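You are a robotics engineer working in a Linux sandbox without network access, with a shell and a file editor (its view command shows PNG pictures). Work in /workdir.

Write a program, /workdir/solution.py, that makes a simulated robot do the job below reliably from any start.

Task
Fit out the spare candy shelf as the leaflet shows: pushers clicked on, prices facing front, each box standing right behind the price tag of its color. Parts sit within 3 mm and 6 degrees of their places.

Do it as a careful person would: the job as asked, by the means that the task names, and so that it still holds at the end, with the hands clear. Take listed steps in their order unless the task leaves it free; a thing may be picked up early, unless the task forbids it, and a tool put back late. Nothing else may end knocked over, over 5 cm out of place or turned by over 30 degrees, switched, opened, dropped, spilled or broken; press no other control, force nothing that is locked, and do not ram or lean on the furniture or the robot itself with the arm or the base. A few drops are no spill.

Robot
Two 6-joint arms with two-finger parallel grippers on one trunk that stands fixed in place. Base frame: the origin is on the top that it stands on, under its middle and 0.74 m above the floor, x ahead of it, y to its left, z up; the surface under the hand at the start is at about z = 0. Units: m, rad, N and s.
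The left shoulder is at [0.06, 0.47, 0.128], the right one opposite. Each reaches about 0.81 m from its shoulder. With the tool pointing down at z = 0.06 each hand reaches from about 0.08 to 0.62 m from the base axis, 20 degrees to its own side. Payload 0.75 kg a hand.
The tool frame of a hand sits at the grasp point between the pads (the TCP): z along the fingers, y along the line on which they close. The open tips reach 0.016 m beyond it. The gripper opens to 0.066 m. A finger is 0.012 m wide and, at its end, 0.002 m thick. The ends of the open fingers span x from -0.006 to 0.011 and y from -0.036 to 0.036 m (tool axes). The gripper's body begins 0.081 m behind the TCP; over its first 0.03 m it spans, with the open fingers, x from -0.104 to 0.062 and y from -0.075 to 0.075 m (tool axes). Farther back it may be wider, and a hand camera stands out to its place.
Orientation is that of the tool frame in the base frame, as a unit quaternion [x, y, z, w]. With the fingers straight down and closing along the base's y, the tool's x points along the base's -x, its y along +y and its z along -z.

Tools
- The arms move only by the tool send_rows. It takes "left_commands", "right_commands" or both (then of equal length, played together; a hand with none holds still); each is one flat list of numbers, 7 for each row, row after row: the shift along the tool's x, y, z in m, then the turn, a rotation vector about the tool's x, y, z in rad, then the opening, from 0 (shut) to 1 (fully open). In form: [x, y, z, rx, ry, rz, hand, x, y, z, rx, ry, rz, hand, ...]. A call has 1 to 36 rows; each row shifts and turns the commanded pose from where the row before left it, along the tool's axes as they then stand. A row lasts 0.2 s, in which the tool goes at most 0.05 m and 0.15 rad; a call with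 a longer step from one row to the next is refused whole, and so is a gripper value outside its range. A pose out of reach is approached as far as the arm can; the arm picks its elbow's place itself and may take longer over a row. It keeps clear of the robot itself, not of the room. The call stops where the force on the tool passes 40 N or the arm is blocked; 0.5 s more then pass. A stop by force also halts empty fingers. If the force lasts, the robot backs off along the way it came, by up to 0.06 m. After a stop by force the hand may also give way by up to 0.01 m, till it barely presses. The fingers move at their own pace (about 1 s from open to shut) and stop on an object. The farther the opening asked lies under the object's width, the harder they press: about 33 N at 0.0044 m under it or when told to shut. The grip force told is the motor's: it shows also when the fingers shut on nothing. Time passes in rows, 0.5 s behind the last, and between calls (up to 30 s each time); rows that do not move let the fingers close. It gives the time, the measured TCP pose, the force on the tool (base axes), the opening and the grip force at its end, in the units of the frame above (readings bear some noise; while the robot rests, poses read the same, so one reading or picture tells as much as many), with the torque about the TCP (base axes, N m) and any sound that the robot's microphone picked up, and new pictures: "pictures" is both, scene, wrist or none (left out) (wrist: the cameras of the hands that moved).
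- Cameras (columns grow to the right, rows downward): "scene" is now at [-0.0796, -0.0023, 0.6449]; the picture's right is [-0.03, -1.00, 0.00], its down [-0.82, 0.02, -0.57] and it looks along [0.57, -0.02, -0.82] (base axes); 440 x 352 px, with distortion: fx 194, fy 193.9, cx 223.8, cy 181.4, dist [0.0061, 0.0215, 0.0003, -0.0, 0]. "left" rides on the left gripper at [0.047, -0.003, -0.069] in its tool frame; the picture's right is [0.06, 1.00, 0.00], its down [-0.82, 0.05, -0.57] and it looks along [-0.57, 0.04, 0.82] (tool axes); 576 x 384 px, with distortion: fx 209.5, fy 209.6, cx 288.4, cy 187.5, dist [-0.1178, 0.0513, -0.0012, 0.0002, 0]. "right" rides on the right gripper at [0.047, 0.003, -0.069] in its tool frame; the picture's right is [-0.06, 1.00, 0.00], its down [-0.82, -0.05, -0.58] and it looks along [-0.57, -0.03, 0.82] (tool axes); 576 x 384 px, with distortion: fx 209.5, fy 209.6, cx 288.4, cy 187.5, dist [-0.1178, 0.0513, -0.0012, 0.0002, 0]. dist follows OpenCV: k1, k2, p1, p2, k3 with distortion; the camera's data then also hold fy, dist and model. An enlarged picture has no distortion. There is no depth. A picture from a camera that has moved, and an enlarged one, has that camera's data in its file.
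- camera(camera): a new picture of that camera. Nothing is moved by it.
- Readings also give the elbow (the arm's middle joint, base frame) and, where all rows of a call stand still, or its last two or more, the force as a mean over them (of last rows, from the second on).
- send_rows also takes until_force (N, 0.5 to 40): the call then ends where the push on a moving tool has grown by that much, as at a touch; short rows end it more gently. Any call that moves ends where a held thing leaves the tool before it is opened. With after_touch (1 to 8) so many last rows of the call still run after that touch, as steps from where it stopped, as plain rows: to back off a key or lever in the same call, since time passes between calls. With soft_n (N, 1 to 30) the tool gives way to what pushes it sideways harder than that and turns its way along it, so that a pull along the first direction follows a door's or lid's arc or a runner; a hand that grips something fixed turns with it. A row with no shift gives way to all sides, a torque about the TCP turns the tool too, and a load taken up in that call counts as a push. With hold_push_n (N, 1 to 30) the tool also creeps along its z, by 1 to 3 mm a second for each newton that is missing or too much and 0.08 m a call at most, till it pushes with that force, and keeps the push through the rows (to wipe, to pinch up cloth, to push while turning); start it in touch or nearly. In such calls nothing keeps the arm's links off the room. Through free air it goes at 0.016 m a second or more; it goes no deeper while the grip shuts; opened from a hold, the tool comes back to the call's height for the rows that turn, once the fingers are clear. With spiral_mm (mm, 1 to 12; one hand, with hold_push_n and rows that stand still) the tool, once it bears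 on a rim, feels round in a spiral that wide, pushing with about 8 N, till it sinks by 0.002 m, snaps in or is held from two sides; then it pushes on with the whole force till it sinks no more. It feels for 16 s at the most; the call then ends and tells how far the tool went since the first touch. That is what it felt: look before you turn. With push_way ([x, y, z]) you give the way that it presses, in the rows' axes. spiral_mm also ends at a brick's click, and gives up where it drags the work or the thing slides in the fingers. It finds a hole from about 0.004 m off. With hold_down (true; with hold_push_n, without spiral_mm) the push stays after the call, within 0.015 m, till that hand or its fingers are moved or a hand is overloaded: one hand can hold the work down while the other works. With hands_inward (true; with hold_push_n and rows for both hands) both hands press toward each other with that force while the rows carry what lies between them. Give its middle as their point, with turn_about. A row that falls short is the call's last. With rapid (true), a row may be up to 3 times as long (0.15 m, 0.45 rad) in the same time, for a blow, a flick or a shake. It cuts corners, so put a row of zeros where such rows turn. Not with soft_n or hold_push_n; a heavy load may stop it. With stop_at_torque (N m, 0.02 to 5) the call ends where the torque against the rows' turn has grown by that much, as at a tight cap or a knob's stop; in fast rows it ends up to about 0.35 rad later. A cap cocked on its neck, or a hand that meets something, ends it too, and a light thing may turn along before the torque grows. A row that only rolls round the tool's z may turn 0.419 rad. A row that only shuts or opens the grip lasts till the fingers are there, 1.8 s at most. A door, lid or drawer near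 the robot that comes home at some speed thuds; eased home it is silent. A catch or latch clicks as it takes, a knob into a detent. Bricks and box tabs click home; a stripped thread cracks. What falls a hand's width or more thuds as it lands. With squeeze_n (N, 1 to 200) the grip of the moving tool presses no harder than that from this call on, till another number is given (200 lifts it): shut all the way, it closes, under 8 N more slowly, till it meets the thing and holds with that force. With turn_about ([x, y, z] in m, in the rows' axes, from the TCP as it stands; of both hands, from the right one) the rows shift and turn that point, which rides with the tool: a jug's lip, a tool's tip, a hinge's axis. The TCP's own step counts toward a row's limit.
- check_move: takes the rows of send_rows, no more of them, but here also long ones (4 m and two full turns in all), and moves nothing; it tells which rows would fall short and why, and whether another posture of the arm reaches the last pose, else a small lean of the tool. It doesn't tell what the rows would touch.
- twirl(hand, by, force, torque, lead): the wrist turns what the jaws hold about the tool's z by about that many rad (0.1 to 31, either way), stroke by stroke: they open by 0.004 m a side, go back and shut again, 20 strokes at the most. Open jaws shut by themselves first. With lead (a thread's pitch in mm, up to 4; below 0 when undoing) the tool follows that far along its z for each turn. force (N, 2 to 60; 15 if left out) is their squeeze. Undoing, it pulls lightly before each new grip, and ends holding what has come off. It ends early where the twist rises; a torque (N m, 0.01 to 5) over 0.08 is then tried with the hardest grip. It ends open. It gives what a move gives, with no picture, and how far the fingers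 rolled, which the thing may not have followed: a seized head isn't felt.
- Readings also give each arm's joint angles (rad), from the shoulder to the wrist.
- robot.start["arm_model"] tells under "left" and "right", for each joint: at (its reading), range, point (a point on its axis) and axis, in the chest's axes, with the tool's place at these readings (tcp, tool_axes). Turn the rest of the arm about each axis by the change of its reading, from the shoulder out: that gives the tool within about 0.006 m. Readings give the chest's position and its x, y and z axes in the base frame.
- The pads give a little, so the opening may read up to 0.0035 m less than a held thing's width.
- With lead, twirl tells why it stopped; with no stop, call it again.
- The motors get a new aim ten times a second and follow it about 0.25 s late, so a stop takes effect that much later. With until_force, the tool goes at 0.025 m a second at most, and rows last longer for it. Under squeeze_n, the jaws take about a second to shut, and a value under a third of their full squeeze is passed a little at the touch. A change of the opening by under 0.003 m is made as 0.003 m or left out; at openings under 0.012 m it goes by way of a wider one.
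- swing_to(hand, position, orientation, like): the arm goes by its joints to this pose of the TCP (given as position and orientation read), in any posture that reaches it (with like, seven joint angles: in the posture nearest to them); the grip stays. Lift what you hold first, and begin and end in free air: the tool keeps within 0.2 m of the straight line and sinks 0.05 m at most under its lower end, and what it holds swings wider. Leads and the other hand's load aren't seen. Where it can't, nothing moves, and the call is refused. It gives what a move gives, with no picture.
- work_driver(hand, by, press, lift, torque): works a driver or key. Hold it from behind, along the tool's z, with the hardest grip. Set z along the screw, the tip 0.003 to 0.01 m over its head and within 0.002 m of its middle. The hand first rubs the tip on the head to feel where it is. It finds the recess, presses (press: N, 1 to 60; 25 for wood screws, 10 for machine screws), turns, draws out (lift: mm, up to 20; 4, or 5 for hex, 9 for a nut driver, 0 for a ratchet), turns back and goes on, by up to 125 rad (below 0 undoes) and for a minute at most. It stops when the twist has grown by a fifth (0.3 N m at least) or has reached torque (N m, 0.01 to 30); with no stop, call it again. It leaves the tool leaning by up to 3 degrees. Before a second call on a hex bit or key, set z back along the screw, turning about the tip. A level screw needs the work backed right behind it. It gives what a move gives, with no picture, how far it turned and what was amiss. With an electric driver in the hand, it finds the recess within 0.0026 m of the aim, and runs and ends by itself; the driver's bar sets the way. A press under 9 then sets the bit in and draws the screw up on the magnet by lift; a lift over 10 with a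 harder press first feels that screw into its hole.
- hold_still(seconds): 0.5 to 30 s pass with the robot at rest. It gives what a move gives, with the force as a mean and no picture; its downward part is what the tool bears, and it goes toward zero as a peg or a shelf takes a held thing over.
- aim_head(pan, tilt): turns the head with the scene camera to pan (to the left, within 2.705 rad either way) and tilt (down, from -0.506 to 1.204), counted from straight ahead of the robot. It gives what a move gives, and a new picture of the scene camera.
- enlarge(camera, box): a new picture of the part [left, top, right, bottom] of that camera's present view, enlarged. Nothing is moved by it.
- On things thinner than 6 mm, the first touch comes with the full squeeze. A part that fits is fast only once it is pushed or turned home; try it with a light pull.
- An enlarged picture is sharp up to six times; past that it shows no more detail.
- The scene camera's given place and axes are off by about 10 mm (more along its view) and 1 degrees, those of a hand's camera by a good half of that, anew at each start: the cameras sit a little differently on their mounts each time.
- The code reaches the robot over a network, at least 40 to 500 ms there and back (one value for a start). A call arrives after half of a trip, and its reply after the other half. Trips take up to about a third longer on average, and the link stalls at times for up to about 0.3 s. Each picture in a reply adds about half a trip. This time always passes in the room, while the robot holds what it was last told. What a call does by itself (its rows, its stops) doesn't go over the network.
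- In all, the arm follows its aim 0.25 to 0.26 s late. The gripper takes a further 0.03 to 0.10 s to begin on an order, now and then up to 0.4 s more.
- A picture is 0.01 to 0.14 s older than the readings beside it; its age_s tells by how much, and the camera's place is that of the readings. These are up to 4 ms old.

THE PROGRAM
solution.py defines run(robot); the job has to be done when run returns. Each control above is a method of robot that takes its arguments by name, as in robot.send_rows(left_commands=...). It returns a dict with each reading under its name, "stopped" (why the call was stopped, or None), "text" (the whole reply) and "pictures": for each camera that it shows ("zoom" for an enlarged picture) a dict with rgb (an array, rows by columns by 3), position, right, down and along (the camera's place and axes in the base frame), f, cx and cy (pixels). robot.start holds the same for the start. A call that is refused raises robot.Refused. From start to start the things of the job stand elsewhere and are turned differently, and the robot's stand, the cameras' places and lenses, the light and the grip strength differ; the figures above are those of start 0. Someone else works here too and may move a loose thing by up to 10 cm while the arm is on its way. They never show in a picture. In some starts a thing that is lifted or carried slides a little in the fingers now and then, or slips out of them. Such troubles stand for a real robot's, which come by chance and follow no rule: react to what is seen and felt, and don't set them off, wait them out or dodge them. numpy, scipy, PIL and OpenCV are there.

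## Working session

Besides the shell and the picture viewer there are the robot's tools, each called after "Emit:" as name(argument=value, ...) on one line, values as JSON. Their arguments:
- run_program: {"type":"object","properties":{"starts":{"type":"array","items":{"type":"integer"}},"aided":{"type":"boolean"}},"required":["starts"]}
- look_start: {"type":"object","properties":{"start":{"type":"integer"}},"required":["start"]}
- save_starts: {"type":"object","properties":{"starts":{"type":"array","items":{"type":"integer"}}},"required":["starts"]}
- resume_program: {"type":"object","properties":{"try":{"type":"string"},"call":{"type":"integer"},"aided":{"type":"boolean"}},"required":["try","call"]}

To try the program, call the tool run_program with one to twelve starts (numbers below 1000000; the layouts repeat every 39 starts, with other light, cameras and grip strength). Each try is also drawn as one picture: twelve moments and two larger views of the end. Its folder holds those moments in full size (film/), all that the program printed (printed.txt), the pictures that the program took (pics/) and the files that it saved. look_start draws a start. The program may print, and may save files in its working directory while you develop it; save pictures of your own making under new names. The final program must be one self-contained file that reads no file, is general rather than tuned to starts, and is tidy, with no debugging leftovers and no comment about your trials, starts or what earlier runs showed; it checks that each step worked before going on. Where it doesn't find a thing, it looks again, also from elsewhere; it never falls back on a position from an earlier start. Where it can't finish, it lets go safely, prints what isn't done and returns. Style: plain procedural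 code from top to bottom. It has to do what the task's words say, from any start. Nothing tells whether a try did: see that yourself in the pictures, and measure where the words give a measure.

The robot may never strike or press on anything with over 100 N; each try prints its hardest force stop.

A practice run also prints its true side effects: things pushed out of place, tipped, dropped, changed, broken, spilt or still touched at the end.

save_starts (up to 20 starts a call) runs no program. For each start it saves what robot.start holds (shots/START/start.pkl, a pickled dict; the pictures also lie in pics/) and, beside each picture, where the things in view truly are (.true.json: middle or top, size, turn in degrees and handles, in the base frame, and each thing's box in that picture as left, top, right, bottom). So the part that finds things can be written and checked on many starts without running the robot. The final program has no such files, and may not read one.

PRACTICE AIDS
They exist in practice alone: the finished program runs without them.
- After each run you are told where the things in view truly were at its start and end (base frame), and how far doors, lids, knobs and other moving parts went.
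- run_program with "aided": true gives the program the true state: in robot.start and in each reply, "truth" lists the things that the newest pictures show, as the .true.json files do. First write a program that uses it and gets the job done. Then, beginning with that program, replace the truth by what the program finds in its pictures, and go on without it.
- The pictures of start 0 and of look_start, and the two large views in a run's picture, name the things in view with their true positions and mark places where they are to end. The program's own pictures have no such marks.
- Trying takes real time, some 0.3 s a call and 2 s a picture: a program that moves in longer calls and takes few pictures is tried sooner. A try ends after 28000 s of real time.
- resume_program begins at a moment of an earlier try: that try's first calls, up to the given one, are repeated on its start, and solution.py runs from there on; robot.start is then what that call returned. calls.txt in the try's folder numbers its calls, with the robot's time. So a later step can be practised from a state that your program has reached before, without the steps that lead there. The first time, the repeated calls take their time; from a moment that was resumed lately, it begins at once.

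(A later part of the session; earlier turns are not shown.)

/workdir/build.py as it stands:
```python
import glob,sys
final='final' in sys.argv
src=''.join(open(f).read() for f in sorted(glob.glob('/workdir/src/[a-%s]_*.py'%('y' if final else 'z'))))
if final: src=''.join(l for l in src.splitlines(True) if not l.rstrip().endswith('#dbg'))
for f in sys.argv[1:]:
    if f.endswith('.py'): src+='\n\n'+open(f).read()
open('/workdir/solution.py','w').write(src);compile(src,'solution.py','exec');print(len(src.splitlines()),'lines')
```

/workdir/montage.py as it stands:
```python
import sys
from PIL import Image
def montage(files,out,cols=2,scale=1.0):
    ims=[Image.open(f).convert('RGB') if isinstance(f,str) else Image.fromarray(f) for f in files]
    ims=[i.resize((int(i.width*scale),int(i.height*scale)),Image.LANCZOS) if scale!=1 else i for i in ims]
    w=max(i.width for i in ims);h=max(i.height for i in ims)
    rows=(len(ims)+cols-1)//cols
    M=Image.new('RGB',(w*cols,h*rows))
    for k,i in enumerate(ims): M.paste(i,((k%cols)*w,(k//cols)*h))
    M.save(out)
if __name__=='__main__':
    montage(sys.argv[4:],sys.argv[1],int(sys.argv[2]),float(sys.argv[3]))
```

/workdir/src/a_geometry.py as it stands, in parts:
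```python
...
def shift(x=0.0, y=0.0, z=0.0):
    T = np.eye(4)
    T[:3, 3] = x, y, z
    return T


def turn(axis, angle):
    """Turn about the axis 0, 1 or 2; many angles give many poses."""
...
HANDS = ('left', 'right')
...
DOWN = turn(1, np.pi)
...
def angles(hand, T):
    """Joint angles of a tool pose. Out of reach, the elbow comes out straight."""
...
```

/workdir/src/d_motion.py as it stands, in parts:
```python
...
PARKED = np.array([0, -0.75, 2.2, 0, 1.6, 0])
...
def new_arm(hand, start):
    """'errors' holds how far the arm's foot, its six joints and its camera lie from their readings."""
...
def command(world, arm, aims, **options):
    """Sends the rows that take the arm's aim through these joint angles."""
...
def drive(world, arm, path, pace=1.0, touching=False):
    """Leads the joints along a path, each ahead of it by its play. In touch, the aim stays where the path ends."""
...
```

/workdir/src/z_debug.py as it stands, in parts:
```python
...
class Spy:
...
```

Emit:
run_program(starts=[0,13])

```text
start 0: the program ran to its end; ended at 484 s after 266 calls; force stops 0; side effects: cs divider1 is still touched; picture: runs/009_start0/film.png
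truly, at the start (base frame, m): lane divider middle [0.346, 0.325, 0.033], turned -89.0 degrees; lane divider middle [0.347, 0.27, 0.033], turned -89.0 degrees; red price tag middle [0.466, -0.322, 0.023], turned -99.0 degrees; raisin box middle [0.363, -0.413, 0.05], turned -99.0 degrees; green price tag middle [0.292, -0.296, 0.023], turned -99.0 degrees; mint box middle [0.45, -0.426, 0.05], turned -99.0 degrees; yellow price tag middle [0.379, -0.309, 0.023], turned -99.0 degrees; fruit chew box middle [0.291, -0.398, 0.05], turned -178.0 degrees; lane pusher middle [0.258, 0.188, 0.036], turned -89.0 degrees; lane pusher middle [0.324, 0.195, 0.022], turned 79.0 degrees; lane pusher middle [0.434, 0.191, 0.036], turned -89.0 degrees; spare candy shelf middle [0.365, -0.052, 0.03], turned -89.0 degrees; divider tray middle [0.347, 0.245, 0.009], turned -89.0 degrees; candy tray middle [0.37, -0.364, 0.007], turned -99.0 degrees; candy shelf leaflet middle [0.595, 0.251, 0.133], turned -89.0 degrees
truly, at the end (base frame, m): lane divider middle [0.367, -0.014, 0.034], turned 93.0 degrees; lane divider middle [0.369, -0.094, 0.047], turned -87.0 degrees; red price tag middle [0.466, -0.322, 0.023], turned -99.0 degrees; raisin box middle [0.363, -0.413, 0.05], turned -99.0 degrees; green price tag middle [0.292, -0.296, 0.023], turned -99.0 degrees; mint box middle [0.45, -0.426, 0.05], turned -99.0 degrees; yellow price tag middle [0.379, -0.309, 0.023], turned -99.0 degrees; fruit chew box middle [0.291, -0.398, 0.05], turned -178.0 degrees; lane pusher middle [0.259, 0.187, 0.036], turned -89.0 degrees; lane pusher middle [0.349, 0.176, 0.022], turned 80.0 degrees; lane pusher middle [0.435, 0.191, 0.036], turned -88.0 degrees; spare candy shelf middle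 [0.375, -0.055, 0.03], turned -87.0 degrees; candy tray middle [0.37, -0.364, 0.007], turned -99.0 degrees; divider tray middle [0.347, 0.244, 0.009], turned -88.0 degrees; candy shelf leaflet middle [0.595, 0.251, 0.133], turned -89.0 degrees
ne 0.18 [ 0.8 -0.2 -1.3  0.1  0.1  0.2]
    view left 0.18 [-0.  -0.5 -0.3 -0.2  0.1  0.4]
    view right 0.08 [ 0.7 -1.2  0.  -0.1 -0.1  0.3]
   0219_grip divider like 0.00 moved [ 0. -0. -0. -0.  0.  0.] 409.3
   brink [-0.1 -0.6  0.9 -0.1  0.8  0.1] [ 4.1 15.  11.   3.1  2.6  5.9]
     lower [ 0.4 -0.9 35.7  0.1  0.7 -0.2] lag 0.7 [-0.67, 2.86, 0.4] 
     lower [ 0.5  2.3 29.9  0.8  0.5  0.1] lag -2.6 [1.15, -6.96, 0.74] 
     lower [-0.   0.9 29.   0.3  0.7  0.1] lag -1.0 [-1.7, 7.43, -0.2] 
     lower [-0.6 -1.5 27.4 -0.1  0.9 -0.2] lag -0.2 [-2.14, 5.81, 0.76] 
     lower [ 0.2  0.7 23.3  0.5  0.7  0.3] lag -1.7 [-2.32, 8.03, 0.06] 
     lower [ 0.7 -1.1 21.3  0.6  0.7 -0.2] lag -1.3 [-1.43, 4.43, 0.33] 
     lower [ 0.4  0.7 18.8  0.8  0.8  0.2] lag -1.3 [-0.82, 4.52, 0.43] 
     lower [-0.3 -0.1 17.8  0.7  0.9  0.1] lag 0.2 [-1.32, 2.64, 1.36] 
     lower [ 1.1 -1.1 17.8  0.6  0.6 -0.2] lag 2.7 [-0.24, -1.14, 2.12] 
     lower [ 1.  -0.8 16.4  1.1  0.  -0.3] lag 3.8 [-0.04, 3.19, 1.99] 
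     lower [-0.4 -0.2 15.5  1.1  0.1  0.2] lag 5.3 [0.26, 1.46, 2.43] 
    view scene 0.18 [ 0.7 -0.2 -1.4 -0.   0.1  0.2]
    view left 0.17 [-0.2 -1.  -0.3 -0.1  0.1  0.5]
    view right 0.12 [ 0.6 -1.8 -0.3 -0.2 -0.1  0.5]
   0247_grip divider like 0.00 moved [ 0. -0. -0.  0. -0. -0.] 451.6
   brink [-0.9 -0.7  4.7 -0.6  0.7 -0.1] [ 4.1 13.9 11.   2.7  1.2  1.8]
     lower [ 0.5  0.7 37.4 -0.2  0.6  0.1] lag -1.5 [-1.78, 6.26, 0.05] 
     lower [ 2.1 -0.9 37.4 -0.2 -0.5 -0.1] lag 1.1 [0.0, 0.33, 1.11] 
     lower [-1.   2.4 31.7  0.6  0.2  0.4] lag -2.1 [-1.49, 7.23, -0.2] 
     lower [-0.6  0.2 27.9  0.7  0.1 -0.1] lag -3.5 [-3.19, 13.25, -0.8] 
     lower [-0.6 -1.  25.4  0.7  0.1 -0.2] lag -3.5 [-2.47, 11.88, -0.44] 
     lower [-0.1 -1.2 25.9  0.6 -0.1 -0.2] lag -0.6 [0.63, -1.68, 1.05] 
     lower [ 0.6 -0.2 25.2  0.6 -0.3  0. ] lag 1.2 [0.6, -2.89, 1.69] 
     lower [-0.2  0.2 22.1  0.9 -0.3  0.1] lag 0.6 [-0.91, 5.36, 0.55] 
     lower [-1.3  0.2 18.5  1.1 -0.2  0.1] lag -0.5 [-1.95, 11.5, 0.19] 
     lower [ 1.1 -0.7 16.6  0.4  0.5  0.1] lag -0.1 [-0.12, -3.18, 2.14] 
     lower [ 1.  -0.2 15.4  0.8  0.5 -0.1] lag 1.2 [-1.78, 7.92, 1.17] 
     lower [-0.5  0.8 11.7  0.9  1.3  0.5] lag -0.1 [-2.65, 13.15, 0.17] 
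     lower [-0.4  0.4 11.7  0.8  1.3  0.5] lag 2.4 [0.37, -2.83, 3.34] 
     lower [ 0.5  0.4 10.7  0.7  1.2  0.5] lag 3.9 [1.1, -5.0, 4.68] 
     lower [ 0.6  0.4 10.5  0.6  1.2  0.5] lag 6.2 [-0.84, 3.82, 4.67] 
TROUBLE the divider doesn't go in

start 13: the program ran to its end; ended at 454 s after 289 calls; force stops 0; side effects: cs divider0 is still touched; picture: runs/009_start13/film.png
truly, at the start (base frame, m): lane divider middle [0.219, 0.335, 0.033], turned -83.0 degrees; lane divider middle [0.226, 0.281, 0.033], turned -83.0 degrees; red price tag middle [0.464, -0.262, 0.023], turned -67.0 degrees; raisin box middle [0.424, -0.393, 0.05], turned -67.0 degrees; green price tag middle [0.302, -0.331, 0.023], turned -67.0 degrees; mint box middle [0.505, -0.358, 0.05], turned -67.0 degrees; yellow price tag middle [0.383, -0.297, 0.023], turned -67.0 degrees; fruit chew box middle [0.35, -0.443, 0.05], turned 91.0 degrees; lane pusher middle [0.134, 0.209, 0.022], turned -5.0 degrees; lane pusher middle [0.234, 0.201, 0.036], turned -83.0 degrees; lane pusher middle [0.321, 0.212, 0.036], turned -83.0 degrees; spare candy shelf middle [0.32, -0.022, 0.03], turned -78.0 degrees; divider tray middle [0.229, 0.256, 0.009], turned -83.0 degrees; candy tray middle [0.404, -0.347, 0.007], turned -67.0 degrees; candy shelf leaflet middle [0.485, 0.321, 0.133], turned -78.0 degrees
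truly, at the end (base frame, m): lane divider middle [0.322, -0.064, 0.055], turned -78.0 degrees; lane divider middle [0.306, 0.016, 0.034], turned 102.0 degrees; red price tag middle [0.464, -0.262, 0.023], turned -67.0 degrees; raisin box middle [0.424, -0.393, 0.05], turned -67.0 degrees; green price tag middle [0.302, -0.331, 0.023], turned -67.0 degrees; mint box middle [0.505, -0.358, 0.05], turned -67.0 degrees; yellow price tag middle [0.383, -0.297, 0.023], turned -67.0 degrees; fruit chew box middle [0.35, -0.443, 0.05], turned 91.0 degrees; lane pusher middle [0.133, 0.21, 0.022], turned -5.0 degrees; lane pusher middle [0.234, 0.202, 0.036], turned -83.0 degrees; lane pusher middle [0.321, 0.213, 0.036], turned -83.0 degrees; spare candy shelf middle [0.32, -0.022, 0.03], turned -78.0 degrees; candy tray middle [0.404, -0.347, 0.007], turned -67.0 degrees; divider tray middle [0.229, 0.257, 0.009], turned -83.0 degrees; candy shelf leaflet middle [0.485, 0.321, 0.133], turned -78.0 degrees
  0.9  0.   0.5 -0.2] [ 2.6 10.4  8.   3.3  2.7  4.8]
     lower [-0.3 -0.3 36.6  0.3  0.3  0.3] lag 1.6 [0.14, -1.0, 0.35] 
     lower [ 0.1  0.3 32.4 -0.1  0.1 -0.3] lag -0.2 [-0.6, 4.5, -0.57] 
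     lower [ 1.   1.1 31.6  0.4 -0.1  0. ] lag 1.7 [0.18, -2.74, 0.12] 
     lower [-0.6 -0.8 30.8 -0.3  0.4 -0. ] lag 3.3 [-1.94, 9.46, -0.86] 
     lower [ 0.1  0.9 25.8 -0.1  0.1  0.4] lag 0.8 [-0.54, 4.43, -0.42] 
     lower [ 0.1  0.5 24.8 -0.8  0.2 -0.3] lag 2.3 [0.4, -2.47, 0.69] 
     lower [ 0.4 -0.4 22.6 -0.7  0.1 -0. ] lag 2.6 [1.27, -5.47, 0.55] 
     lower [ 0.1  0.5 21.6 -0.6  0.2 -0.1] lag 4.1 [-1.27, 7.07, 0.03] 
    view scene 0.65 [-0.1  0.2  0.1 -0.  -0.1 -0. ]
    view left 0.66 [-0.   0.3  0.3  0.  -0.1 -0.1]
    view right 0.81 [-0.1  0.2 -0.1  0.2  0.1  0. ]
   0248_grip divider like 0.64 moved [-0.1  0.   0.2 -0.  -0.  -0. ] 400.2
   brink [ 0.7  0.9 -1.3 -0.5 -0.1 -0.3] [ 2.5 14.6  8.   2.7  3.8  2.6]
     lower [ 0.3 -0.7 34.3 -0.8  0.1  0.1] lag 1.5 [-1.82, 7.39, -0.27] 
     lower [-0.2  1.1 31.5 -0.8  0.2  0.1] lag 1.1 [-2.19, 9.71, -0.38] 
     lower [-0.6 -0.5 26.8 -1.2  0.3  0. ] lag -1.1 [1.53, -7.5, 0.05] 
     lower [ 0.2  1.6 26.8 -0.8  0.  -0. ] lag 1.4 [-0.96, 2.87, 0.53] 
     lower [ 0.6 -0.8 24.1 -1.4  0.   0. ] lag 1.1 [-0.32, 3.78, -0.62] 
     lower [ 0.2  0.5 23.3 -1.3  0.1  0. ] lag 2.8 [-1.6, 7.96, 0.25] 
     lower [ 0.   1.1 21.9 -1.2  0.1  0. ] lag 3.9 [-1.11, 5.59, 0.97] 
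     lower [ 0.1 -0.8 19.7 -2.   0.5 -0.2] lag 4.1 [-1.37, 5.53, 0.49] 
    view scene 0.66 [-0.1  0.2  0.1 -0.  -0.1 -0. ]
    view left 0.65 [ 0.2  0.4  0.1  0.1  0.  -0.1]
    view right 0.81 [-0.1  0.2 -0.1  0.3  0.1  0. ]
   0271_grip divider like 0.68 moved [ 0.2 -0.  -0.2 -0.   0.3  0. ] 428.9
   brink [-0.7  1.6 -2.6  0.3 -0.2 -0.3] [ 2.5 14.5  8.   2.7  1.2  3.3]
     lower [-0.9 -0.8 33.7 -0.  -0.2  0.1] lag 2.2 [-1.45, 6.35, 0.19] 
     lower [-0.3 -0.  31.1  0.1 -0.3  0.3] lag 2.1 [-1.33, 5.57, 0.59] 
     lower [ 0.9 -0.2 25.6 -0.6 -0.7 -0.2] lag -0.9 [-2.19, 8.89, -0.45] 
     lower [-0.7  0.8 25.1 -0.1 -0.3  0.1] lag 1.1 [-0.17, -2.53, 1.37] 
     lower [-0.8 -0.2 23.2 -0.6 -0.3  0. ] lag 1.7 [-0.36, 0.86, 0.46] 
     lower [ 0.8 -0.5 19.7 -1.1 -0.1 -0.1] lag 0.7 [-1.59, 10.25, -0.47] 
     lower [ 0.8  1.1 19.5 -0.5 -0.1  0. ] lag 3.0 [-0.26, 0.55, 1.49] 
     lower [ 0.3  0.4 17.5 -0.9  0.1  0. ] lag 3.4 [-0.59, 1.57, 1.26] 
     lower [-0.2  0.5 17.8 -0.9  0.5 -0. ] lag 6.1 [0.34, 1.51, 1.78] 
TROUBLE the divider doesn't go in
```

```bash
cd /workdir && cut -c1-170 runs/009_start0/printed.txt | head -95; ls runs/009_start0
```

```text
['red', 'green', 'yellow'] [140.3 299.5   0.1  -0.1   0.1  -0. ]
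calibrated True 73.6
calibrated True 130.2
PLAN divider 2.2 [('left', 36)] 130.2
   0048_take divider like 0.89 moved [-0.4  2.2  0.5  1.9  0.1 -0.1] 135.7
   0052_take divider like 0.88 moved [-2.9  1.7 -0.1  1.9  0.2  0. ] 141.8
   closed 0.0021 [ 1.3 -0.3  0.2 -0.2  0.1  0.2]
   0056_grip divider like 0.60 moved [-0.1  0.1  0.3  0.1  1.8 -0.7] 148.8
    view scene 0.82 [ 0.1  0.1 -0.3 -0.1  0.1 -0. ]
    view left 0.79 [-0.2 -0.4  0.   0.   0.1 -0. ]
    view right 0.75 [-0.2 -0.3  0.3 -0.  -0.1 -0.1]
   0063_grip divider like 0.72 moved [-2.7 -0.6 -0.5 -0.3 -1.7  0.2] 165.3
    view scene 0.82 [ 0.1  0.1 -0.2 -0.   0.1 -0. ]
    view left 0.75 [-0.3 -0.2  0.   0.1  0.1 -0. ]
    view right 0.78 [-0.2 -0.3  0.2  0.  -0.1 -0.1]
   0077_grip divider like 0.58 moved [ 0.8  0.5  0.4  0.3 -0.7 -0.3] 185.6
   brink [-0.   0.   0.1 -0.1 -0.4  0.1] [ 3.7 13.2 11.   2.7  2.2  3. ]
     lower [-0.1 -0.7 32.5 -0.5 -0.5  0.1] lag -1.8 [-5.06, 9.28, -0.77] 
     lower [-0.6  0.2 31.4 -0.4 -0.4 -0. ] lag -0.4 [-2.58, 4.96, 0.02] 
     lower [-0.2 -0.8 27.1 -0.9 -0.7 -0. ] lag -2.1 [-5.14, 10.32, -2.02] 
     lower [-0.3  0.1 24.6 -1.  -0.7 -0. ] lag -2.3 [-5.3, 11.26, -2.24] 
     lower [-0.6  0.6 24.5 -0.8 -0.7 -0.1] lag 0.2 [-2.83, 5.27, -0.18] 
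     lower [ 0.  -0.5 20.4 -1.3 -0.9 -0. ] lag -1.5 [-4.27, 8.9, -1.32] 
     lower [-0.2 -0.4 17.8 -1.5 -1.   0. ] lag -1.6 [-4.61, 8.73, -0.77] 
     lower [-0.2 -0.3 14.9 -1.6 -1.1  0. ] lag -2.0 [-5.01, 10.37, -1.51] 
     lower [-0.6  1.1 14.9 -0.2 -0.6 -0.1] lag 0.3 [5.13, -10.75, -0.46] 
     lower [-0.7  1.  14.7 -0.1 -0.6  0.2] lag 2.6 [0.35, -1.92, 3.02] 
     lower [-0.7  0.2 12.6 -0.4 -0.7 -0.1] lag 3.0 [-0.63, -0.1, 2.04] 
     lower [-0.8  0.1  9.  -0.7 -0.8 -0.2] lag 1.9 [-2.35, 4.17, 0.66] 
     lower [-0.6 -0.1  6.1 -0.7 -0.8 -0.4] lag 1.5 [0.54, -2.34, 1.8] 
     lower [-0.5 -0.3  3.4 -0.9 -0.8 -0.4] lag 1.3 [-1.01, 0.47, 2.59] 
     lower [ 0.2 -0.7  0.8 -1.2 -1.  -0.4] lag 1.2 [-4.19, 7.5, -0.81] 
     lower [ 0.  -0.5  0.3 -1.1 -1.  -0.4] lag 3.2 [-2.46, 4.68, 1.45] 
     lower [-0.4 -0.2  0.1 -1.1 -0.9 -0.4] lag 5.5 [-2.91, 4.17, 3.32] 
    view scene 0.84 [ 0.2  0.  -0.4 -0.   0.  -0. ]
    view left 0.82 [ 0.  -0.2  0.   0.1 -0.  -0. ]
    view right 0.78 [-0.  -0.3  0.2  0.   0.  -0. ]
   0108_done divider like 0.72 off [-0.5 -0.1  0.3 -0.   0.1  0. ] 234.3
PLAN divider 4.7 [('left', 17)] 234.3
   0111_take divider like 0.88 moved [ 0.4  0.6 -0.9 -2.2  0.4  0. ] 240.8
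   0120_take divider like 0.76 moved [ 1.1 -2.1 -1.2 -2.4  0.2  0. ] 255.2
   closed 0.0021 [ 1.4 -0.6  0.6  0.1  0.   0.1]
   0125_grip divider like 0.58 moved [-0.   0.3  0.4  0.1 -0.4 -0.4] 263.8
    view scene 0.53 [ 0.1  0.1 -0.3 -0.  -0.1 -0. ]
    view left 0.69 [-0.4 -0.4  0.1 -0.   0.   0. ]
    view right 0.74 [-0.7  0.1 -0.3  0.  -0.   0. ]
   0131_grip divider like 0.73 moved [-1.  -0.4 -1.7 -0.1  1.7 -0.3] 278.0
    view scene 0.63 [ 0.2 -0.  -0.2 -0.  -0.  -0. ]
    view left 0.76 [-0.5 -0.2 -0.  -0.  -0.   0. ]
    view right 0.73 [-0.5  0.  -0.2  0.  -0.1 -0. ]
   0151_grip divider like 0.69 moved [-0.   0.2 -1.8 -0.  -0.5 -0.1] 308.0
   brink [-0.8 -1.2 -0.1 -0.3  0.  -0.1] [ 5.3 13.  11.   4.6  2.5  6.3]
     lower [-0.7 -0.  35.2  0.3 -0.2 -0.4] lag 1.2 [-2.92, 0.11, 0.89] 
     lower [-0.5 -0.3 32.9  0.3 -0.6 -0.2] lag 1.4 [-5.4, 9.37, 0.7] 
     lower [-1.  -0.5 27.5  0.2  0.5 -0. ] lag -1.7 [-5.73, 12.05, -0.18] 
     lower [-0.9 -1.3 27.2  0.2  0.3  0.1] lag 0.5 [-7.23, 14.17, 0.51] 
     lower [-0.8 -1.3 27.   0.4  0.1 -0.1] lag 2.8 [-4.7, 1.55, 1.26] 
     lower [-0.7  0.5 24.4  1.3 -0.1 -0.3] lag 2.7 [-5.67, 6.06, 1.51] 
     lower [-0.2 -0.6 21.8  0.8 -0.1 -0.1] lag 2.6 [-5.68, 7.01, 1.7] 
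     lower [-0.2 -1.7 21.9  0.4 -0.1  0.1] lag 5.1 [-5.6, 1.91, 2.99] 
    view scene 0.62 [ 0.8 -0.1 -0.2 -0.  -0.   0.1]
    view left 0.75 [ 0.2 -0.6  0.2 -0.1 -0.   0. ]
    view right 0.73 [-0.  -0.1 -0.2  0.  -0.   0.1]
   0177_grip divider like 0.74 moved [-1.  -0.8 -1.8  1.3 -1.   1. ] 347.1
   brink [-1.9 -0.1 -0.4  0.8  0.4 -0.1] [ 5.3 14.6 11.   4.3  1.2  2.1]
     lower [ 0.4 -1.6 35.3  0.7 -0.1 -0.1] lag 1.5 [-7.66, 7.46, 1.6] 
     lower [ 0.4 -0.9 35.2  0.8 -0.2  0.1] lag 3.9 [-6.82, 5.98, 2.66] 
     lower [-0.3 -1.4 33.4  0.8  0.3 -0.1] lag 4.5 [-6.16, -3.46, 4.42] 
    view scene 0.50 [ 2.5 -0.4 -1.6 -0.3 -0.2  0.4]
    view left 0.53 [ 0.2 -1.4  0.1 -0.1  0.   0.5]
    view right 0.66 [ 2.3 -0.8 -0.2  0.  -0.3  0.6]
   0191_grip divider like 0.74 moved [-1.8 -1.5 -3.2  0.3  0.4  1.7] 366.1
   brink [ 0.1 -1.1  0.7 -0.4  0.2  0.1] [ 5.3 16.1 11.   3.9  2.7  3.2]
     lower [-0.   0.1 37.2 -0.   0.3 -0.1] lag 2.4 [-5.8, -0.41, 3.21] 
     lower [-0.7 -0.4 30.4 -0.   0.5 -0.4] lag -1.9 [-5.41, -6.56, 4.3] 
     lower [ 0.7  0.4 29.7 -0.2  0.1  0. ] lag -0.2 [-4.99, -1.45, 2.66] 
     lower [ 0.7  0.3 28.1 -0.1  0.2  0.4] lag 0.8 [-10.0, 12.49, 2.69] 
     lower [ 0.4  0.1 26.   0.3  0.3 -0.1] lag 1.1 [-7.89, 5.4, 3.63] 
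     lower [-0.  -0.4 22.6  0.2  0.4 -0.3] lag 0.2 [-5.58, -3.29, 4.24] 
     lower [ 0.3  0.  19.7  0.5  0.4 -0. ] lag -0.2 [-9.51, 11.52, 2.86] 
     lower [ 0.3  0.1 19.5  0.5  0.5  0. ] lag 2.1 [-8.61, 8.31, 3.84] 
     lower [ 0.5 -0.3 16.9  0.4  0.4  0.1] lag 2.0 [-7.18, 3.51, 4.13] 
     lower [ 0.4 -0.4 16.2  0.4  0.4  0.1] lag 3.8 [-7.77, 5.48, 5.09] 
     lower [ 0.4 -0.4 16.2  0.5  0.4 -0. ] lag 6.2 [-7.54, 9.6, 5.37] 
    view scene 0.18 [ 0.8 -0.2 -1.3  0.1  0.1  0.2]
    view left 0.18 [-0.  -0.5 -0.3 -0.2  0.1  0.4]
    view right 0.08 [ 0.7 -1.2  0.  -0.1 -0.1  0.3]
   0219_grip divider like 0.00 moved [ 0. -0. -0. -0.  0.  0.] 409.3
   brink [-0.1 -0.6  0.9 -0.1  0.8  0.1] [ 4.1 15.  11.   3.1  2.6  5.9]
     lower [ 0.4 -0.9 35.7  0.1  0.7 -0.2] lag 0.7 [-0.67, 2.86, 0.4] 
     lower [ 0.5  2.3 29.9  0.8  0.5  0.1] lag -2.6 [1.15, -6.96, 0.74] 
     lower [-0.   0.9 29.   0.3  0.7  0.1] lag -1.0 [-1.7, 7.43, -0.2] 
     lower [-0.6 -1.5 27.4 -0.1  0.9 -0.2] lag -0.2 [-2.14, 5.81, 0.76] 
     lower [ 0.2  0.7 23.3  0.5  0.7  0.3] lag -1.7 [-2.32, 8.03, 0.06] 
     lower [ 0.7 -1.1 21.3  0.6  0.7 -0.2] lag -1.3 [-1.43, 4.43, 0.33] 
0011_survey.jpg
0011_survey.pkl
0048_take.jpg
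0048_take.pkl
0052_take.jpg
0052_take.pkl
0056_grip.jpg
0056_grip.pkl
0063_grip.jpg
0063_grip.pkl
0077_grip.jpg
0077_grip.pkl
0108_done.jpg
0108_done.pkl
0111_take.jpg
0111_take.pkl
0120_take.jpg
0120_take.pkl
0125_grip.jpg
0125_grip.pkl
0131_grip.jpg
0131_grip.pkl
0151_grip.jpg
0151_grip.pkl
0177_grip.jpg
0177_grip.pkl
0191_grip.jpg
0191_grip.pkl
calls.txt
film
film.png
pics
printed.txt
solution.py
```

```bash
cd /workdir && cut -c1-170 runs/009_start13/printed.txt | head -75; cd runs/009_start0; python3 ../../montage.py ../../m1.png 1 1 $(ls *_take.jpg | head -1) $(ls *_grip.jpg | head -3) *_done.jpg
```

```text
['red', 'green', 'yellow'] [146.3 300.4   0.9   0.2  -0.4   0.2]
calibrated True 82.2
calibrated True 134.4
PLAN divider 1.8 [('left', 34)] 134.4
   0052_take divider like 0.92 moved [-3.9  0.6  0.7  0.3  0.2 -0.2] 139.3
   0060_take divider like 0.90 moved [-2.4  0.4  0.9  0.3  0.3  0.1] 149.9
   closed 0.0023 [ 1.5  0.9  0.2 -0.5  0.4 -0.2]
   0065_grip divider like 0.80 moved [ 0.4 -0.2  0.3 -1.2 -0.6  0.3] 157.6
    view scene 0.86 [ 0.   0.1 -0.2 -0.1  0.1 -0. ]
    view left 0.84 [-0.1  0.2  0.3 -0.   0.2 -0. ]
    view right 0.81 [ 0.1 -0.  -0.2 -0.   0.1 -0. ]
   0072_grip divider like 0.62 moved [-6.9  0.1  1.5  1.   0.1  0.1] 173.5
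    view scene 0.85 [-0.1  0.1  0.  -0.1  0.1 -0. ]
    view left 0.82 [-0.1  0.2 -0.   0.1  0.  -0. ]
    view right 0.79 [ 0.   0.  -0.4  0.   0.1  0. ]
   0080_grip divider like 0.56 moved [-0.1  0.  -0.3 -0.   0.1 -0.1] 182.0
   brink [-0.2 -0.4 -0.8  0.4 -0.3  0.5] [ 3.2  9.2 11.   2.7  1.5  5. ]
     lower [-0.1  2.1 35.6  1.  -0.4 -0.1] lag 2.3 [1.62, -4.22, 0.98] 
     lower [ 0.3 -0.8 35.3  0.3 -0.2 -0.1] lag 4.5 [-3.13, 4.83, -1.02] 
    view scene 0.85 [-0.   0.1 -0.1 -0.1  0.1 -0. ]
    view left 0.81 [-0.5 -0.1 -0.1  0.   0.  -0. ]
    view right 0.79 [ 0.   0.  -0.4  0.   0.1 -0. ]
   0103_grip divider like 0.59 moved [ 0.2 -0.2 -0.1  0.   0.1  0. ] 210.6
   brink [ 0.4  0.8  0.9 -0.8  0.3  0.2] [ 3.2 12.5 11.   3.1  1.9  3. ]
     lower [-0.2 -0.5 34.1 -1.1 -0.4 -0. ] lag -0.9 [-3.86, 5.56, -1.23] 
     lower [-0.2 -0.  33.  -1.1 -0.4 -0. ] lag 0.4 [-3.9, 4.98, -0.66] 
     lower [-0.2  1.1 33.1 -0.8 -0.5 -0. ] lag 3.0 [-2.08, 1.8, 1.56] 
     lower [-0.2  0.7 31.5 -1.  -0.5 -0. ] lag 3.8 [-1.69, 0.82, 1.38] 
     lower [-0.  -0.4 28.1 -1.4 -0.7 -0.1] lag 2.9 [-1.92, 1.69, 0.32] 
     lower [ 0.1  0.6 25.6 -1.4 -0.8 -0. ] lag 2.8 [-1.75, 1.98, 1.63] 
     lower [-0.1 -0.9 20.7 -2.1 -0.5 -0.1] lag 0.5 [-5.24, 6.52, -0.66] 
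     lower [-0.  -0.6 19.4 -2.3 -0.6 -0.1] lag 1.6 [-6.04, 8.69, 0.13] 
     lower [ 1.  -1.2 15.  -0.7 -0.4  0.2] lag -0.4 [5.69, -11.28, 0.15] 
     lower [ 0.3 -1.2 12.2 -0.8 -0.2 -0.1] lag -0.8 [-0.71, -1.07, 1.69] 
     lower [-0.1 -1.1  9.9 -0.8 -0.1 -0.1] lag -0.5 [0.2, -2.21, 1.55] 
     lower [-0.2 -1.   7.3 -0.9 -0.1 -0.1] lag -0.6 [-0.29, -2.18, 2.26] 
     lower [-0.3 -1.5  3.7 -1.2 -0.1 -0.1] lag -1.7 [-1.42, 0.7, 1.17] 
     lower [-0.3 -1.3  2.  -1.2 -0.1 -0.1] lag -0.9 [-0.69, -1.7, 2.26] 
     lower [-0.  -1.5  0.4 -1.6 -0.2 -0.4] lag 0.1 [-4.96, 5.5, 2.78] 
     lower [ 0.  -1.4  0.4 -1.6 -0.2 -0.4] lag 2.6 [-3.89, 3.95, 4.8] 
     lower [ 0.  -1.4  0.4 -1.7 -0.3 -0.4] lag 5.1 [-5.12, 6.43, 6.79] 
    view scene 0.86 [-0.1  0.1  0.2 -0.1  0.1 -0. ]
    view left 0.82 [-0.1  0.3  0.2 -0.   0.1 -0. ]
    view right 0.75 [ 0.1  0.3 -0.4  0.1  0.1  0. ]
   0135_done divider like 0.78 off [-0.6  0.3  0.1  0.6 -0.  -0.1] 253.3
PLAN divider 4.1 [('left', 40)] 253.3
   0138_take divider like 0.88 moved [-1.  -2.2  0.7 -0.1 -0.4 -0.2] 258.8
   0145_take divider like 0.80 moved [-1.5  0.8  0.4  1.  -0.2  0. ] 268.0
   closed 0.0023 [-0.2 -0.6 -0.4  0.  -0.2 -0.6]
   0153_grip divider like 0.73 moved [-2.   0.2  2.  -1.   0.3 -0.6] 279.6
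    view scene 0.61 [ 0.1 -0.  -0.1 -0.  -0.1 -0. ]
    view left 0.63 [ 0.   0.3 -0.1 -0.  -0.  -0.1]
    view right 0.81 [-0.1  0.1  0.   0.2  0.  -0. ]
   0159_grip divider like 0.67 moved [-5.   0.2  1.7  0.2 -1.2 -0.1] 288.4
    view scene 0.59 [-0.1  0.1  0.  -0.  -0.2 -0.1]
    view left 0.65 [ 0.1  0.4  0.   0.  -0.  -0.1]
    view right 0.79 [-0.1  0.2 -0.1  0.3  0.1  0. ]
   0167_grip divider like 0.69 moved [-0.6  0.1 -0.   0.1  1.2 -0. ] 297.7
   brink [-0.1 -1.7 -0.7 -0.3 -0.3  0.1] [2.1 8.5 8.  3.8 2.6 3. ]
     lower [ 0.   2.2 34.7  0.7 -0.4 -0.1] lag 1.3 [0.3, -3.43, 1.33] 
     lower [ 0.2 -0.8 31.1 -0.1 -0.4 -0.1] lag 0.2 [-1.64, 8.1, -1.45] 
     lower [-0.2  0.1 29.4 -0.1 -0.3  0.2] lag 0.9 [-3.02, 13.54, -1.33] 
     lower [-0.8  1.4 29.9  0.1 -0.1  0. ] lag 4.0 [-0.17, -0.47, 1.04] 
     lower [ 0.5 -0.2 25.8 -0.4 -0.5 -0.2] lag 2.4 [-0.29, 0.49, 0.46] 
     lower [-0.3  0.2 22.6 -0.4 -0.3 -0. ] lag 1.6 [-0.94, 3.7, 0.48] 
     lower [-0.2  0.6 22.6 -0.2 -0.3  0.1] lag 4.0 [0.05, -1.23, 1.34] 
    view scene 0.64 [-0.1  0.2  0.1 -0.1 -0.1 -0.1]
    view left 0.66 [ 0.2  0.4  0.2 -0.  -0.  -0.1]
    view right 0.80 [-0.1  0.2 -0.1  0.3  0.1  0. ]
   0195_grip divider like 0.69 moved [-0.2 -0.   0.2  0.   0.1  0. ] 333.3
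   brink [ 0.7 -0.1 -0.3 -0.  -0.3  0.3] [ 2.6 13.6  8.   3.7  4.6  3.9]
     lower [-0.7  1.5 36.  -0.   0.2 -0. ] lag 2.2 [-2.85, 13.67, -1.89] 
     lower [ 0.1 -1.5 33.3 -0.9 -0.2 -0.1] lag 2.0 [-0.27, 2.25, -0.29] 
     lower [ 0.2  0.5 30.4 -0.6 -0.2  0. ] lag 1.6 [-2.89, 13.63, -1.69] 
     lower [ 0.2  0.9 29.8 -0.4 -0.2  0.1] lag 3.4 [-2.54, 7.59, -0.1] 
```

View /workdir/m1.png

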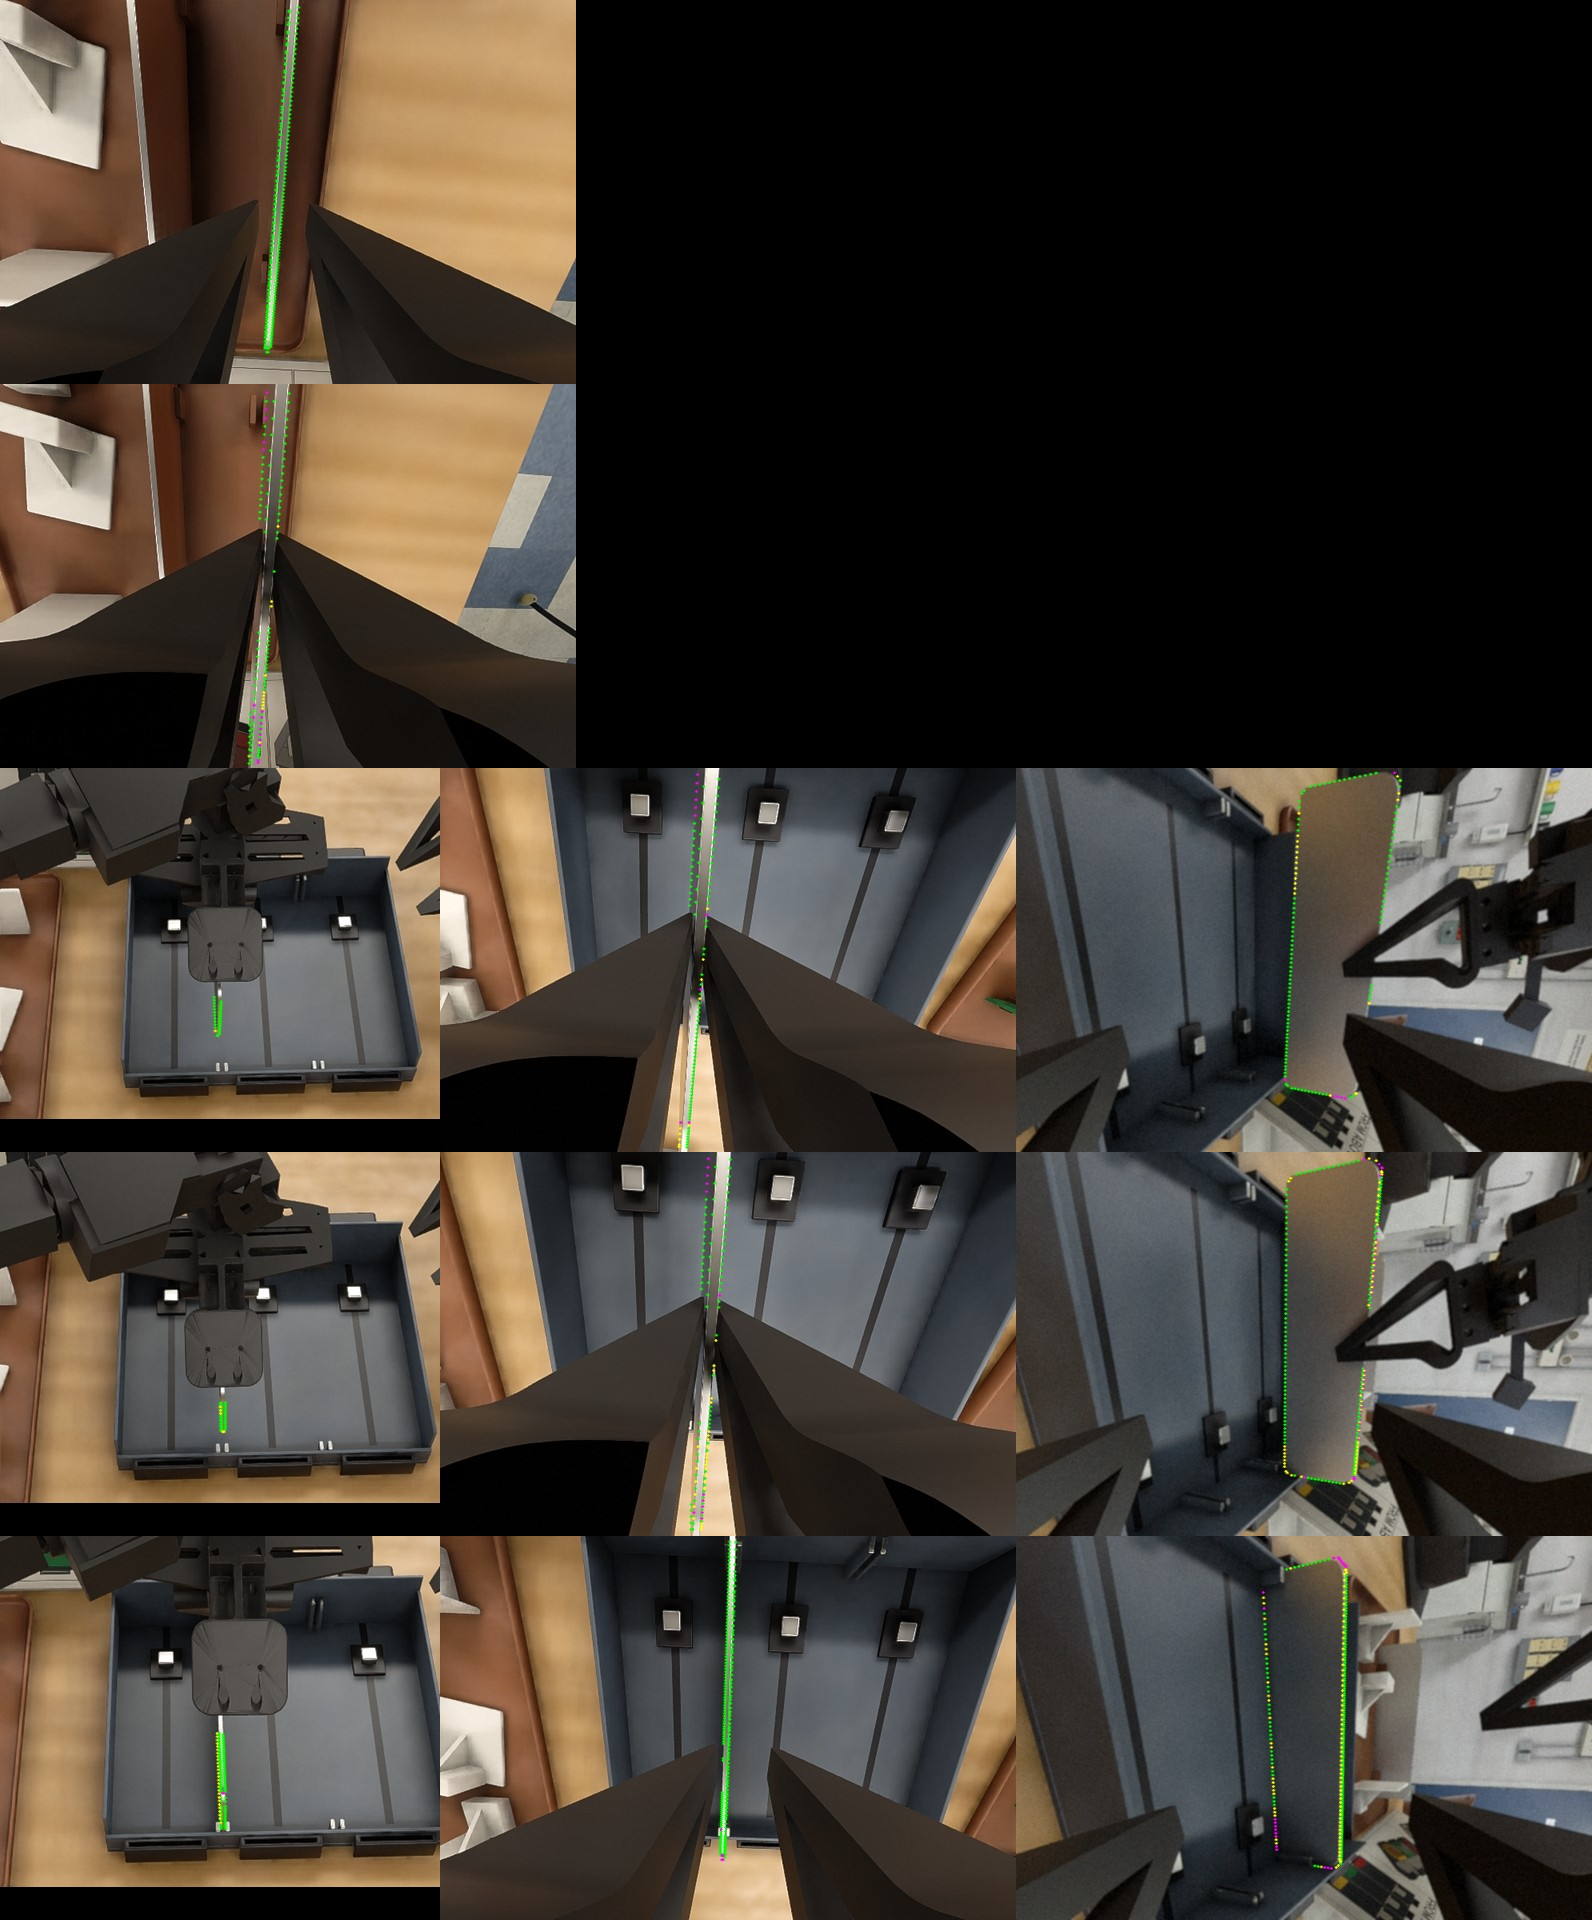

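```bash
cd /workdir && cat > dev/e5.py <<'E'
def run(robot):
    robot = Spy(robot)
    world = dict(robot=robot, arms={hand: new_arm(hand, robot.start) for hand in HANDS}, shelf=None, leaflet=None, parts=[])
    for arm in world['arms'].values():
        drive(world, arm, [arm['q'], PARKED])
    LOG=[]
    rng=np.random.default_rng(1)
    for h,T in (('left',shift(0.3,-0.03,0.16)@turn(0,-0.4)@DOWN),('right',shift(0.3,-0.15,0.16)@DOWN@turn(2,1.0))):
        arm=world['arms'][h];q=angles(h,T)
        drive(world,arm,[arm['q'],q]);a0=arm['aim'].copy()
        def go(tag,a,n=1,still=2):
            r=command(world,arm,np.r_[np.linspace(arm['aim'],a,n+1)[1:],[a]*still]);LOG.append((h,tag,arm['aim'].copy(),arm['q'].copy(),r[h+'_wrist_force']))
        sg=np.array([1,1,-1,1,1,1])
        for step,n in ((1.5,24),(4,10),(10,5)):
            for d in (1,-1):
                for k in range(n): go('s%g'%step,arm['aim']+sg*d*step*1e-3)
        for d in (1,-1):
            for k in range(5): go('ramp',arm['aim']+sg*d*10e-3,6)
        for k in range(6):
            go('back',a0-sg*0.045);go('come',a0+sg*k*0.0005,3)
        for k in range(40): go('rand',a0+rng.normal(0,0.012,6))
        for k in range(3): go('rest',arm['aim'],1,10)
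        drive(world,arm,[arm['q'],PARKED])
    pickle.dump(LOG,open('log.pkl','wb'))
E
python3 build.py dev/e5.py
```

```text
1407 lines
```

Emit:
run_program(starts=[0,13,5])

```text
start 0: the program ran to its end; ended at 466 s after 292 calls; force stops 0; side effects: none; picture: runs/010_start0/film.png
truly, at the start (base frame, m): lane divider middle [0.346, 0.325, 0.033], turned -89.0 degrees; lane divider middle [0.347, 0.27, 0.033], turned -89.0 degrees; red price tag middle [0.466, -0.322, 0.023], turned -99.0 degrees; raisin box middle [0.363, -0.413, 0.05], turned -99.0 degrees; green price tag middle [0.292, -0.296, 0.023], turned -99.0 degrees; mint box middle [0.45, -0.426, 0.05], turned -99.0 degrees; yellow price tag middle [0.379, -0.309, 0.023], turned -99.0 degrees; fruit chew box middle [0.291, -0.398, 0.05], turned -178.0 degrees; lane pusher middle [0.258, 0.188, 0.036], turned -89.0 degrees; lane pusher middle [0.324, 0.195, 0.022], turned 79.0 degrees; lane pusher middle [0.434, 0.191, 0.036], turned -89.0 degrees; spare candy shelf middle [0.365, -0.052, 0.03], turned -89.0 degrees; divider tray middle [0.347, 0.245, 0.009], turned -89.0 degrees; candy tray middle [0.37, -0.364, 0.007], turned -99.0 degrees; candy shelf leaflet middle [0.595, 0.251, 0.133], turned -89.0 degrees
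truly, at the end (base frame, m): lane divider middle [0.346, 0.325, 0.033], turned -89.0 degrees; lane divider middle [0.347, 0.27, 0.033], turned -89.0 degrees; red price tag middle [0.466, -0.322, 0.023], turned -99.0 degrees; raisin box middle [0.363, -0.413, 0.05], turned -99.0 degrees; green price tag middle [0.292, -0.296, 0.023], turned -99.0 degrees; mint box middle [0.45, -0.426, 0.05], turned -99.0 degrees; yellow price tag middle [0.379, -0.309, 0.023], turned -99.0 degrees; fruit chew box middle [0.291, -0.398, 0.05], turned -178.0 degrees; lane pusher middle [0.258, 0.188, 0.036], turned -89.0 degrees; lane pusher middle [0.324, 0.195, 0.022], turned 79.0 degrees; lane pusher middle [0.434, 0.191, 0.036], turned -89.0 degrees; candy tray middle [0.37, -0.364, 0.007], turned -99.0 degrees; divider tray middle [0.347, 0.245, 0.009], turned -89.0 degrees

start 13: the program ran to its end; ended at 402 s after 292 calls; force stops 0; side effects: none; picture: runs/010_start13/film.png
truly, at the start (base frame, m): lane divider middle [0.219, 0.335, 0.033], turned -83.0 degrees; lane divider middle [0.226, 0.281, 0.033], turned -83.0 degrees; red price tag middle [0.464, -0.262, 0.023], turned -67.0 degrees; raisin box middle [0.424, -0.393, 0.05], turned -67.0 degrees; green price tag middle [0.302, -0.331, 0.023], turned -67.0 degrees; mint box middle [0.505, -0.358, 0.05], turned -67.0 degrees; yellow price tag middle [0.383, -0.297, 0.023], turned -67.0 degrees; fruit chew box middle [0.35, -0.443, 0.05], turned 91.0 degrees; lane pusher middle [0.134, 0.209, 0.022], turned -5.0 degrees; lane pusher middle [0.234, 0.201, 0.036], turned -83.0 degrees; lane pusher middle [0.321, 0.212, 0.036], turned -83.0 degrees; spare candy shelf middle [0.32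, -0.022, 0.03], turned -78.0 degrees; divider tray middle [0.229, 0.256, 0.009], turned -83.0 degrees; candy tray middle [0.404, -0.347, 0.007], turned -67.0 degrees; candy shelf leaflet middle [0.485, 0.321, 0.133], turned -78.0 degrees
truly, at the end (base frame, m): lane divider middle [0.219, 0.335, 0.033], turned -83.0 degrees; lane divider middle [0.226, 0.281, 0.033], turned -83.0 degrees; red price tag middle [0.464, -0.262, 0.023], turned -67.0 degrees; raisin box middle [0.424, -0.393, 0.05], turned -67.0 degrees; green price tag middle [0.302, -0.331, 0.023], turned -67.0 degrees; mint box middle [0.505, -0.358, 0.05], turned -67.0 degrees; yellow price tag middle [0.383, -0.297, 0.023], turned -67.0 degrees; fruit chew box middle [0.35, -0.443, 0.05], turned 91.0 degrees; lane pusher middle [0.134, 0.209, 0.022], turned -5.0 degrees; lane pusher middle [0.234, 0.201, 0.036], turned -83.0 degrees; lane pusher middle [0.321, 0.212, 0.036], turned -83.0 degrees; divider tray middle [0.229, 0.256, 0.009], turned -83.0 degrees; candy tray middle [0.404, -0.347, 0.007], turned -67.0 degrees; candy shelf leaflet middle [0.485, 0.321, 0.133], turned -78.0 degrees

start 5: the program ran to its end; ended at 409 s after 292 calls; force stops 0; side effects: none; picture: runs/010_start5/film.png
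truly, at the start (base frame, m): lane divider middle [0.283, 0.315, 0.033], turned -82.0 degrees; lane divider middle [0.291, 0.261, 0.033], turned -82.0 degrees; red price tag middle [0.413, -0.271, 0.023], turned -74.0 degrees; raisin box middle [0.379, -0.417, 0.05], turned 106.0 degrees; green price tag middle [0.244, -0.32, 0.023], turned -74.0 degrees; mint box middle [0.442, -0.372, 0.05], turned -74.0 degrees; yellow price tag middle [0.328, -0.296, 0.023], turned -74.0 degrees; fruit chew box middle [0.273, -0.421, 0.05], turned -74.0 degrees; lane pusher middle [0.212, 0.169, 0.036], turned -82.0 degrees; lane pusher middle [0.3, 0.181, 0.036], turned -82.0 degrees; lane pusher middle [0.387, 0.193, 0.036], turned -82.0 degrees; divider tray middle [0.294, 0.236, 0.009], turned -82.0 degrees; spare candy shelf middle [0.325, -0.063, 0.03], turned -89.0 degrees; candy shelf leaflet middle [0.558, 0.239, 0.133], turned -89.0 degrees; candy tray middle [0.344, -0.349, 0.007], turned -74.0 degrees
truly, at the end (base frame, m): lane divider middle [0.283, 0.315, 0.033], turned -82.0 degrees; lane divider middle [0.291, 0.261, 0.033], turned -82.0 degrees; red price tag middle [0.413, -0.271, 0.023], turned -74.0 degrees; raisin box middle [0.379, -0.417, 0.05], turned 106.0 degrees; green price tag middle [0.244, -0.32, 0.023], turned -74.0 degrees; mint box middle [0.442, -0.372, 0.05], turned -74.0 degrees; yellow price tag middle [0.328, -0.296, 0.023], turned -74.0 degrees; fruit chew box middle [0.273, -0.421, 0.05], turned -74.0 degrees; lane pusher middle [0.212, 0.169, 0.036], turned -82.0 degrees; lane pusher middle [0.3, 0.181, 0.036], turned -82.0 degrees; lane pusher middle [0.387, 0.193, 0.036], turned -82.0 degrees; candy tray middle [0.344, -0.349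, 0.007], turned -74.0 degrees; divider tray middle [0.294, 0.236, 0.009], turned -82.0 degrees
```

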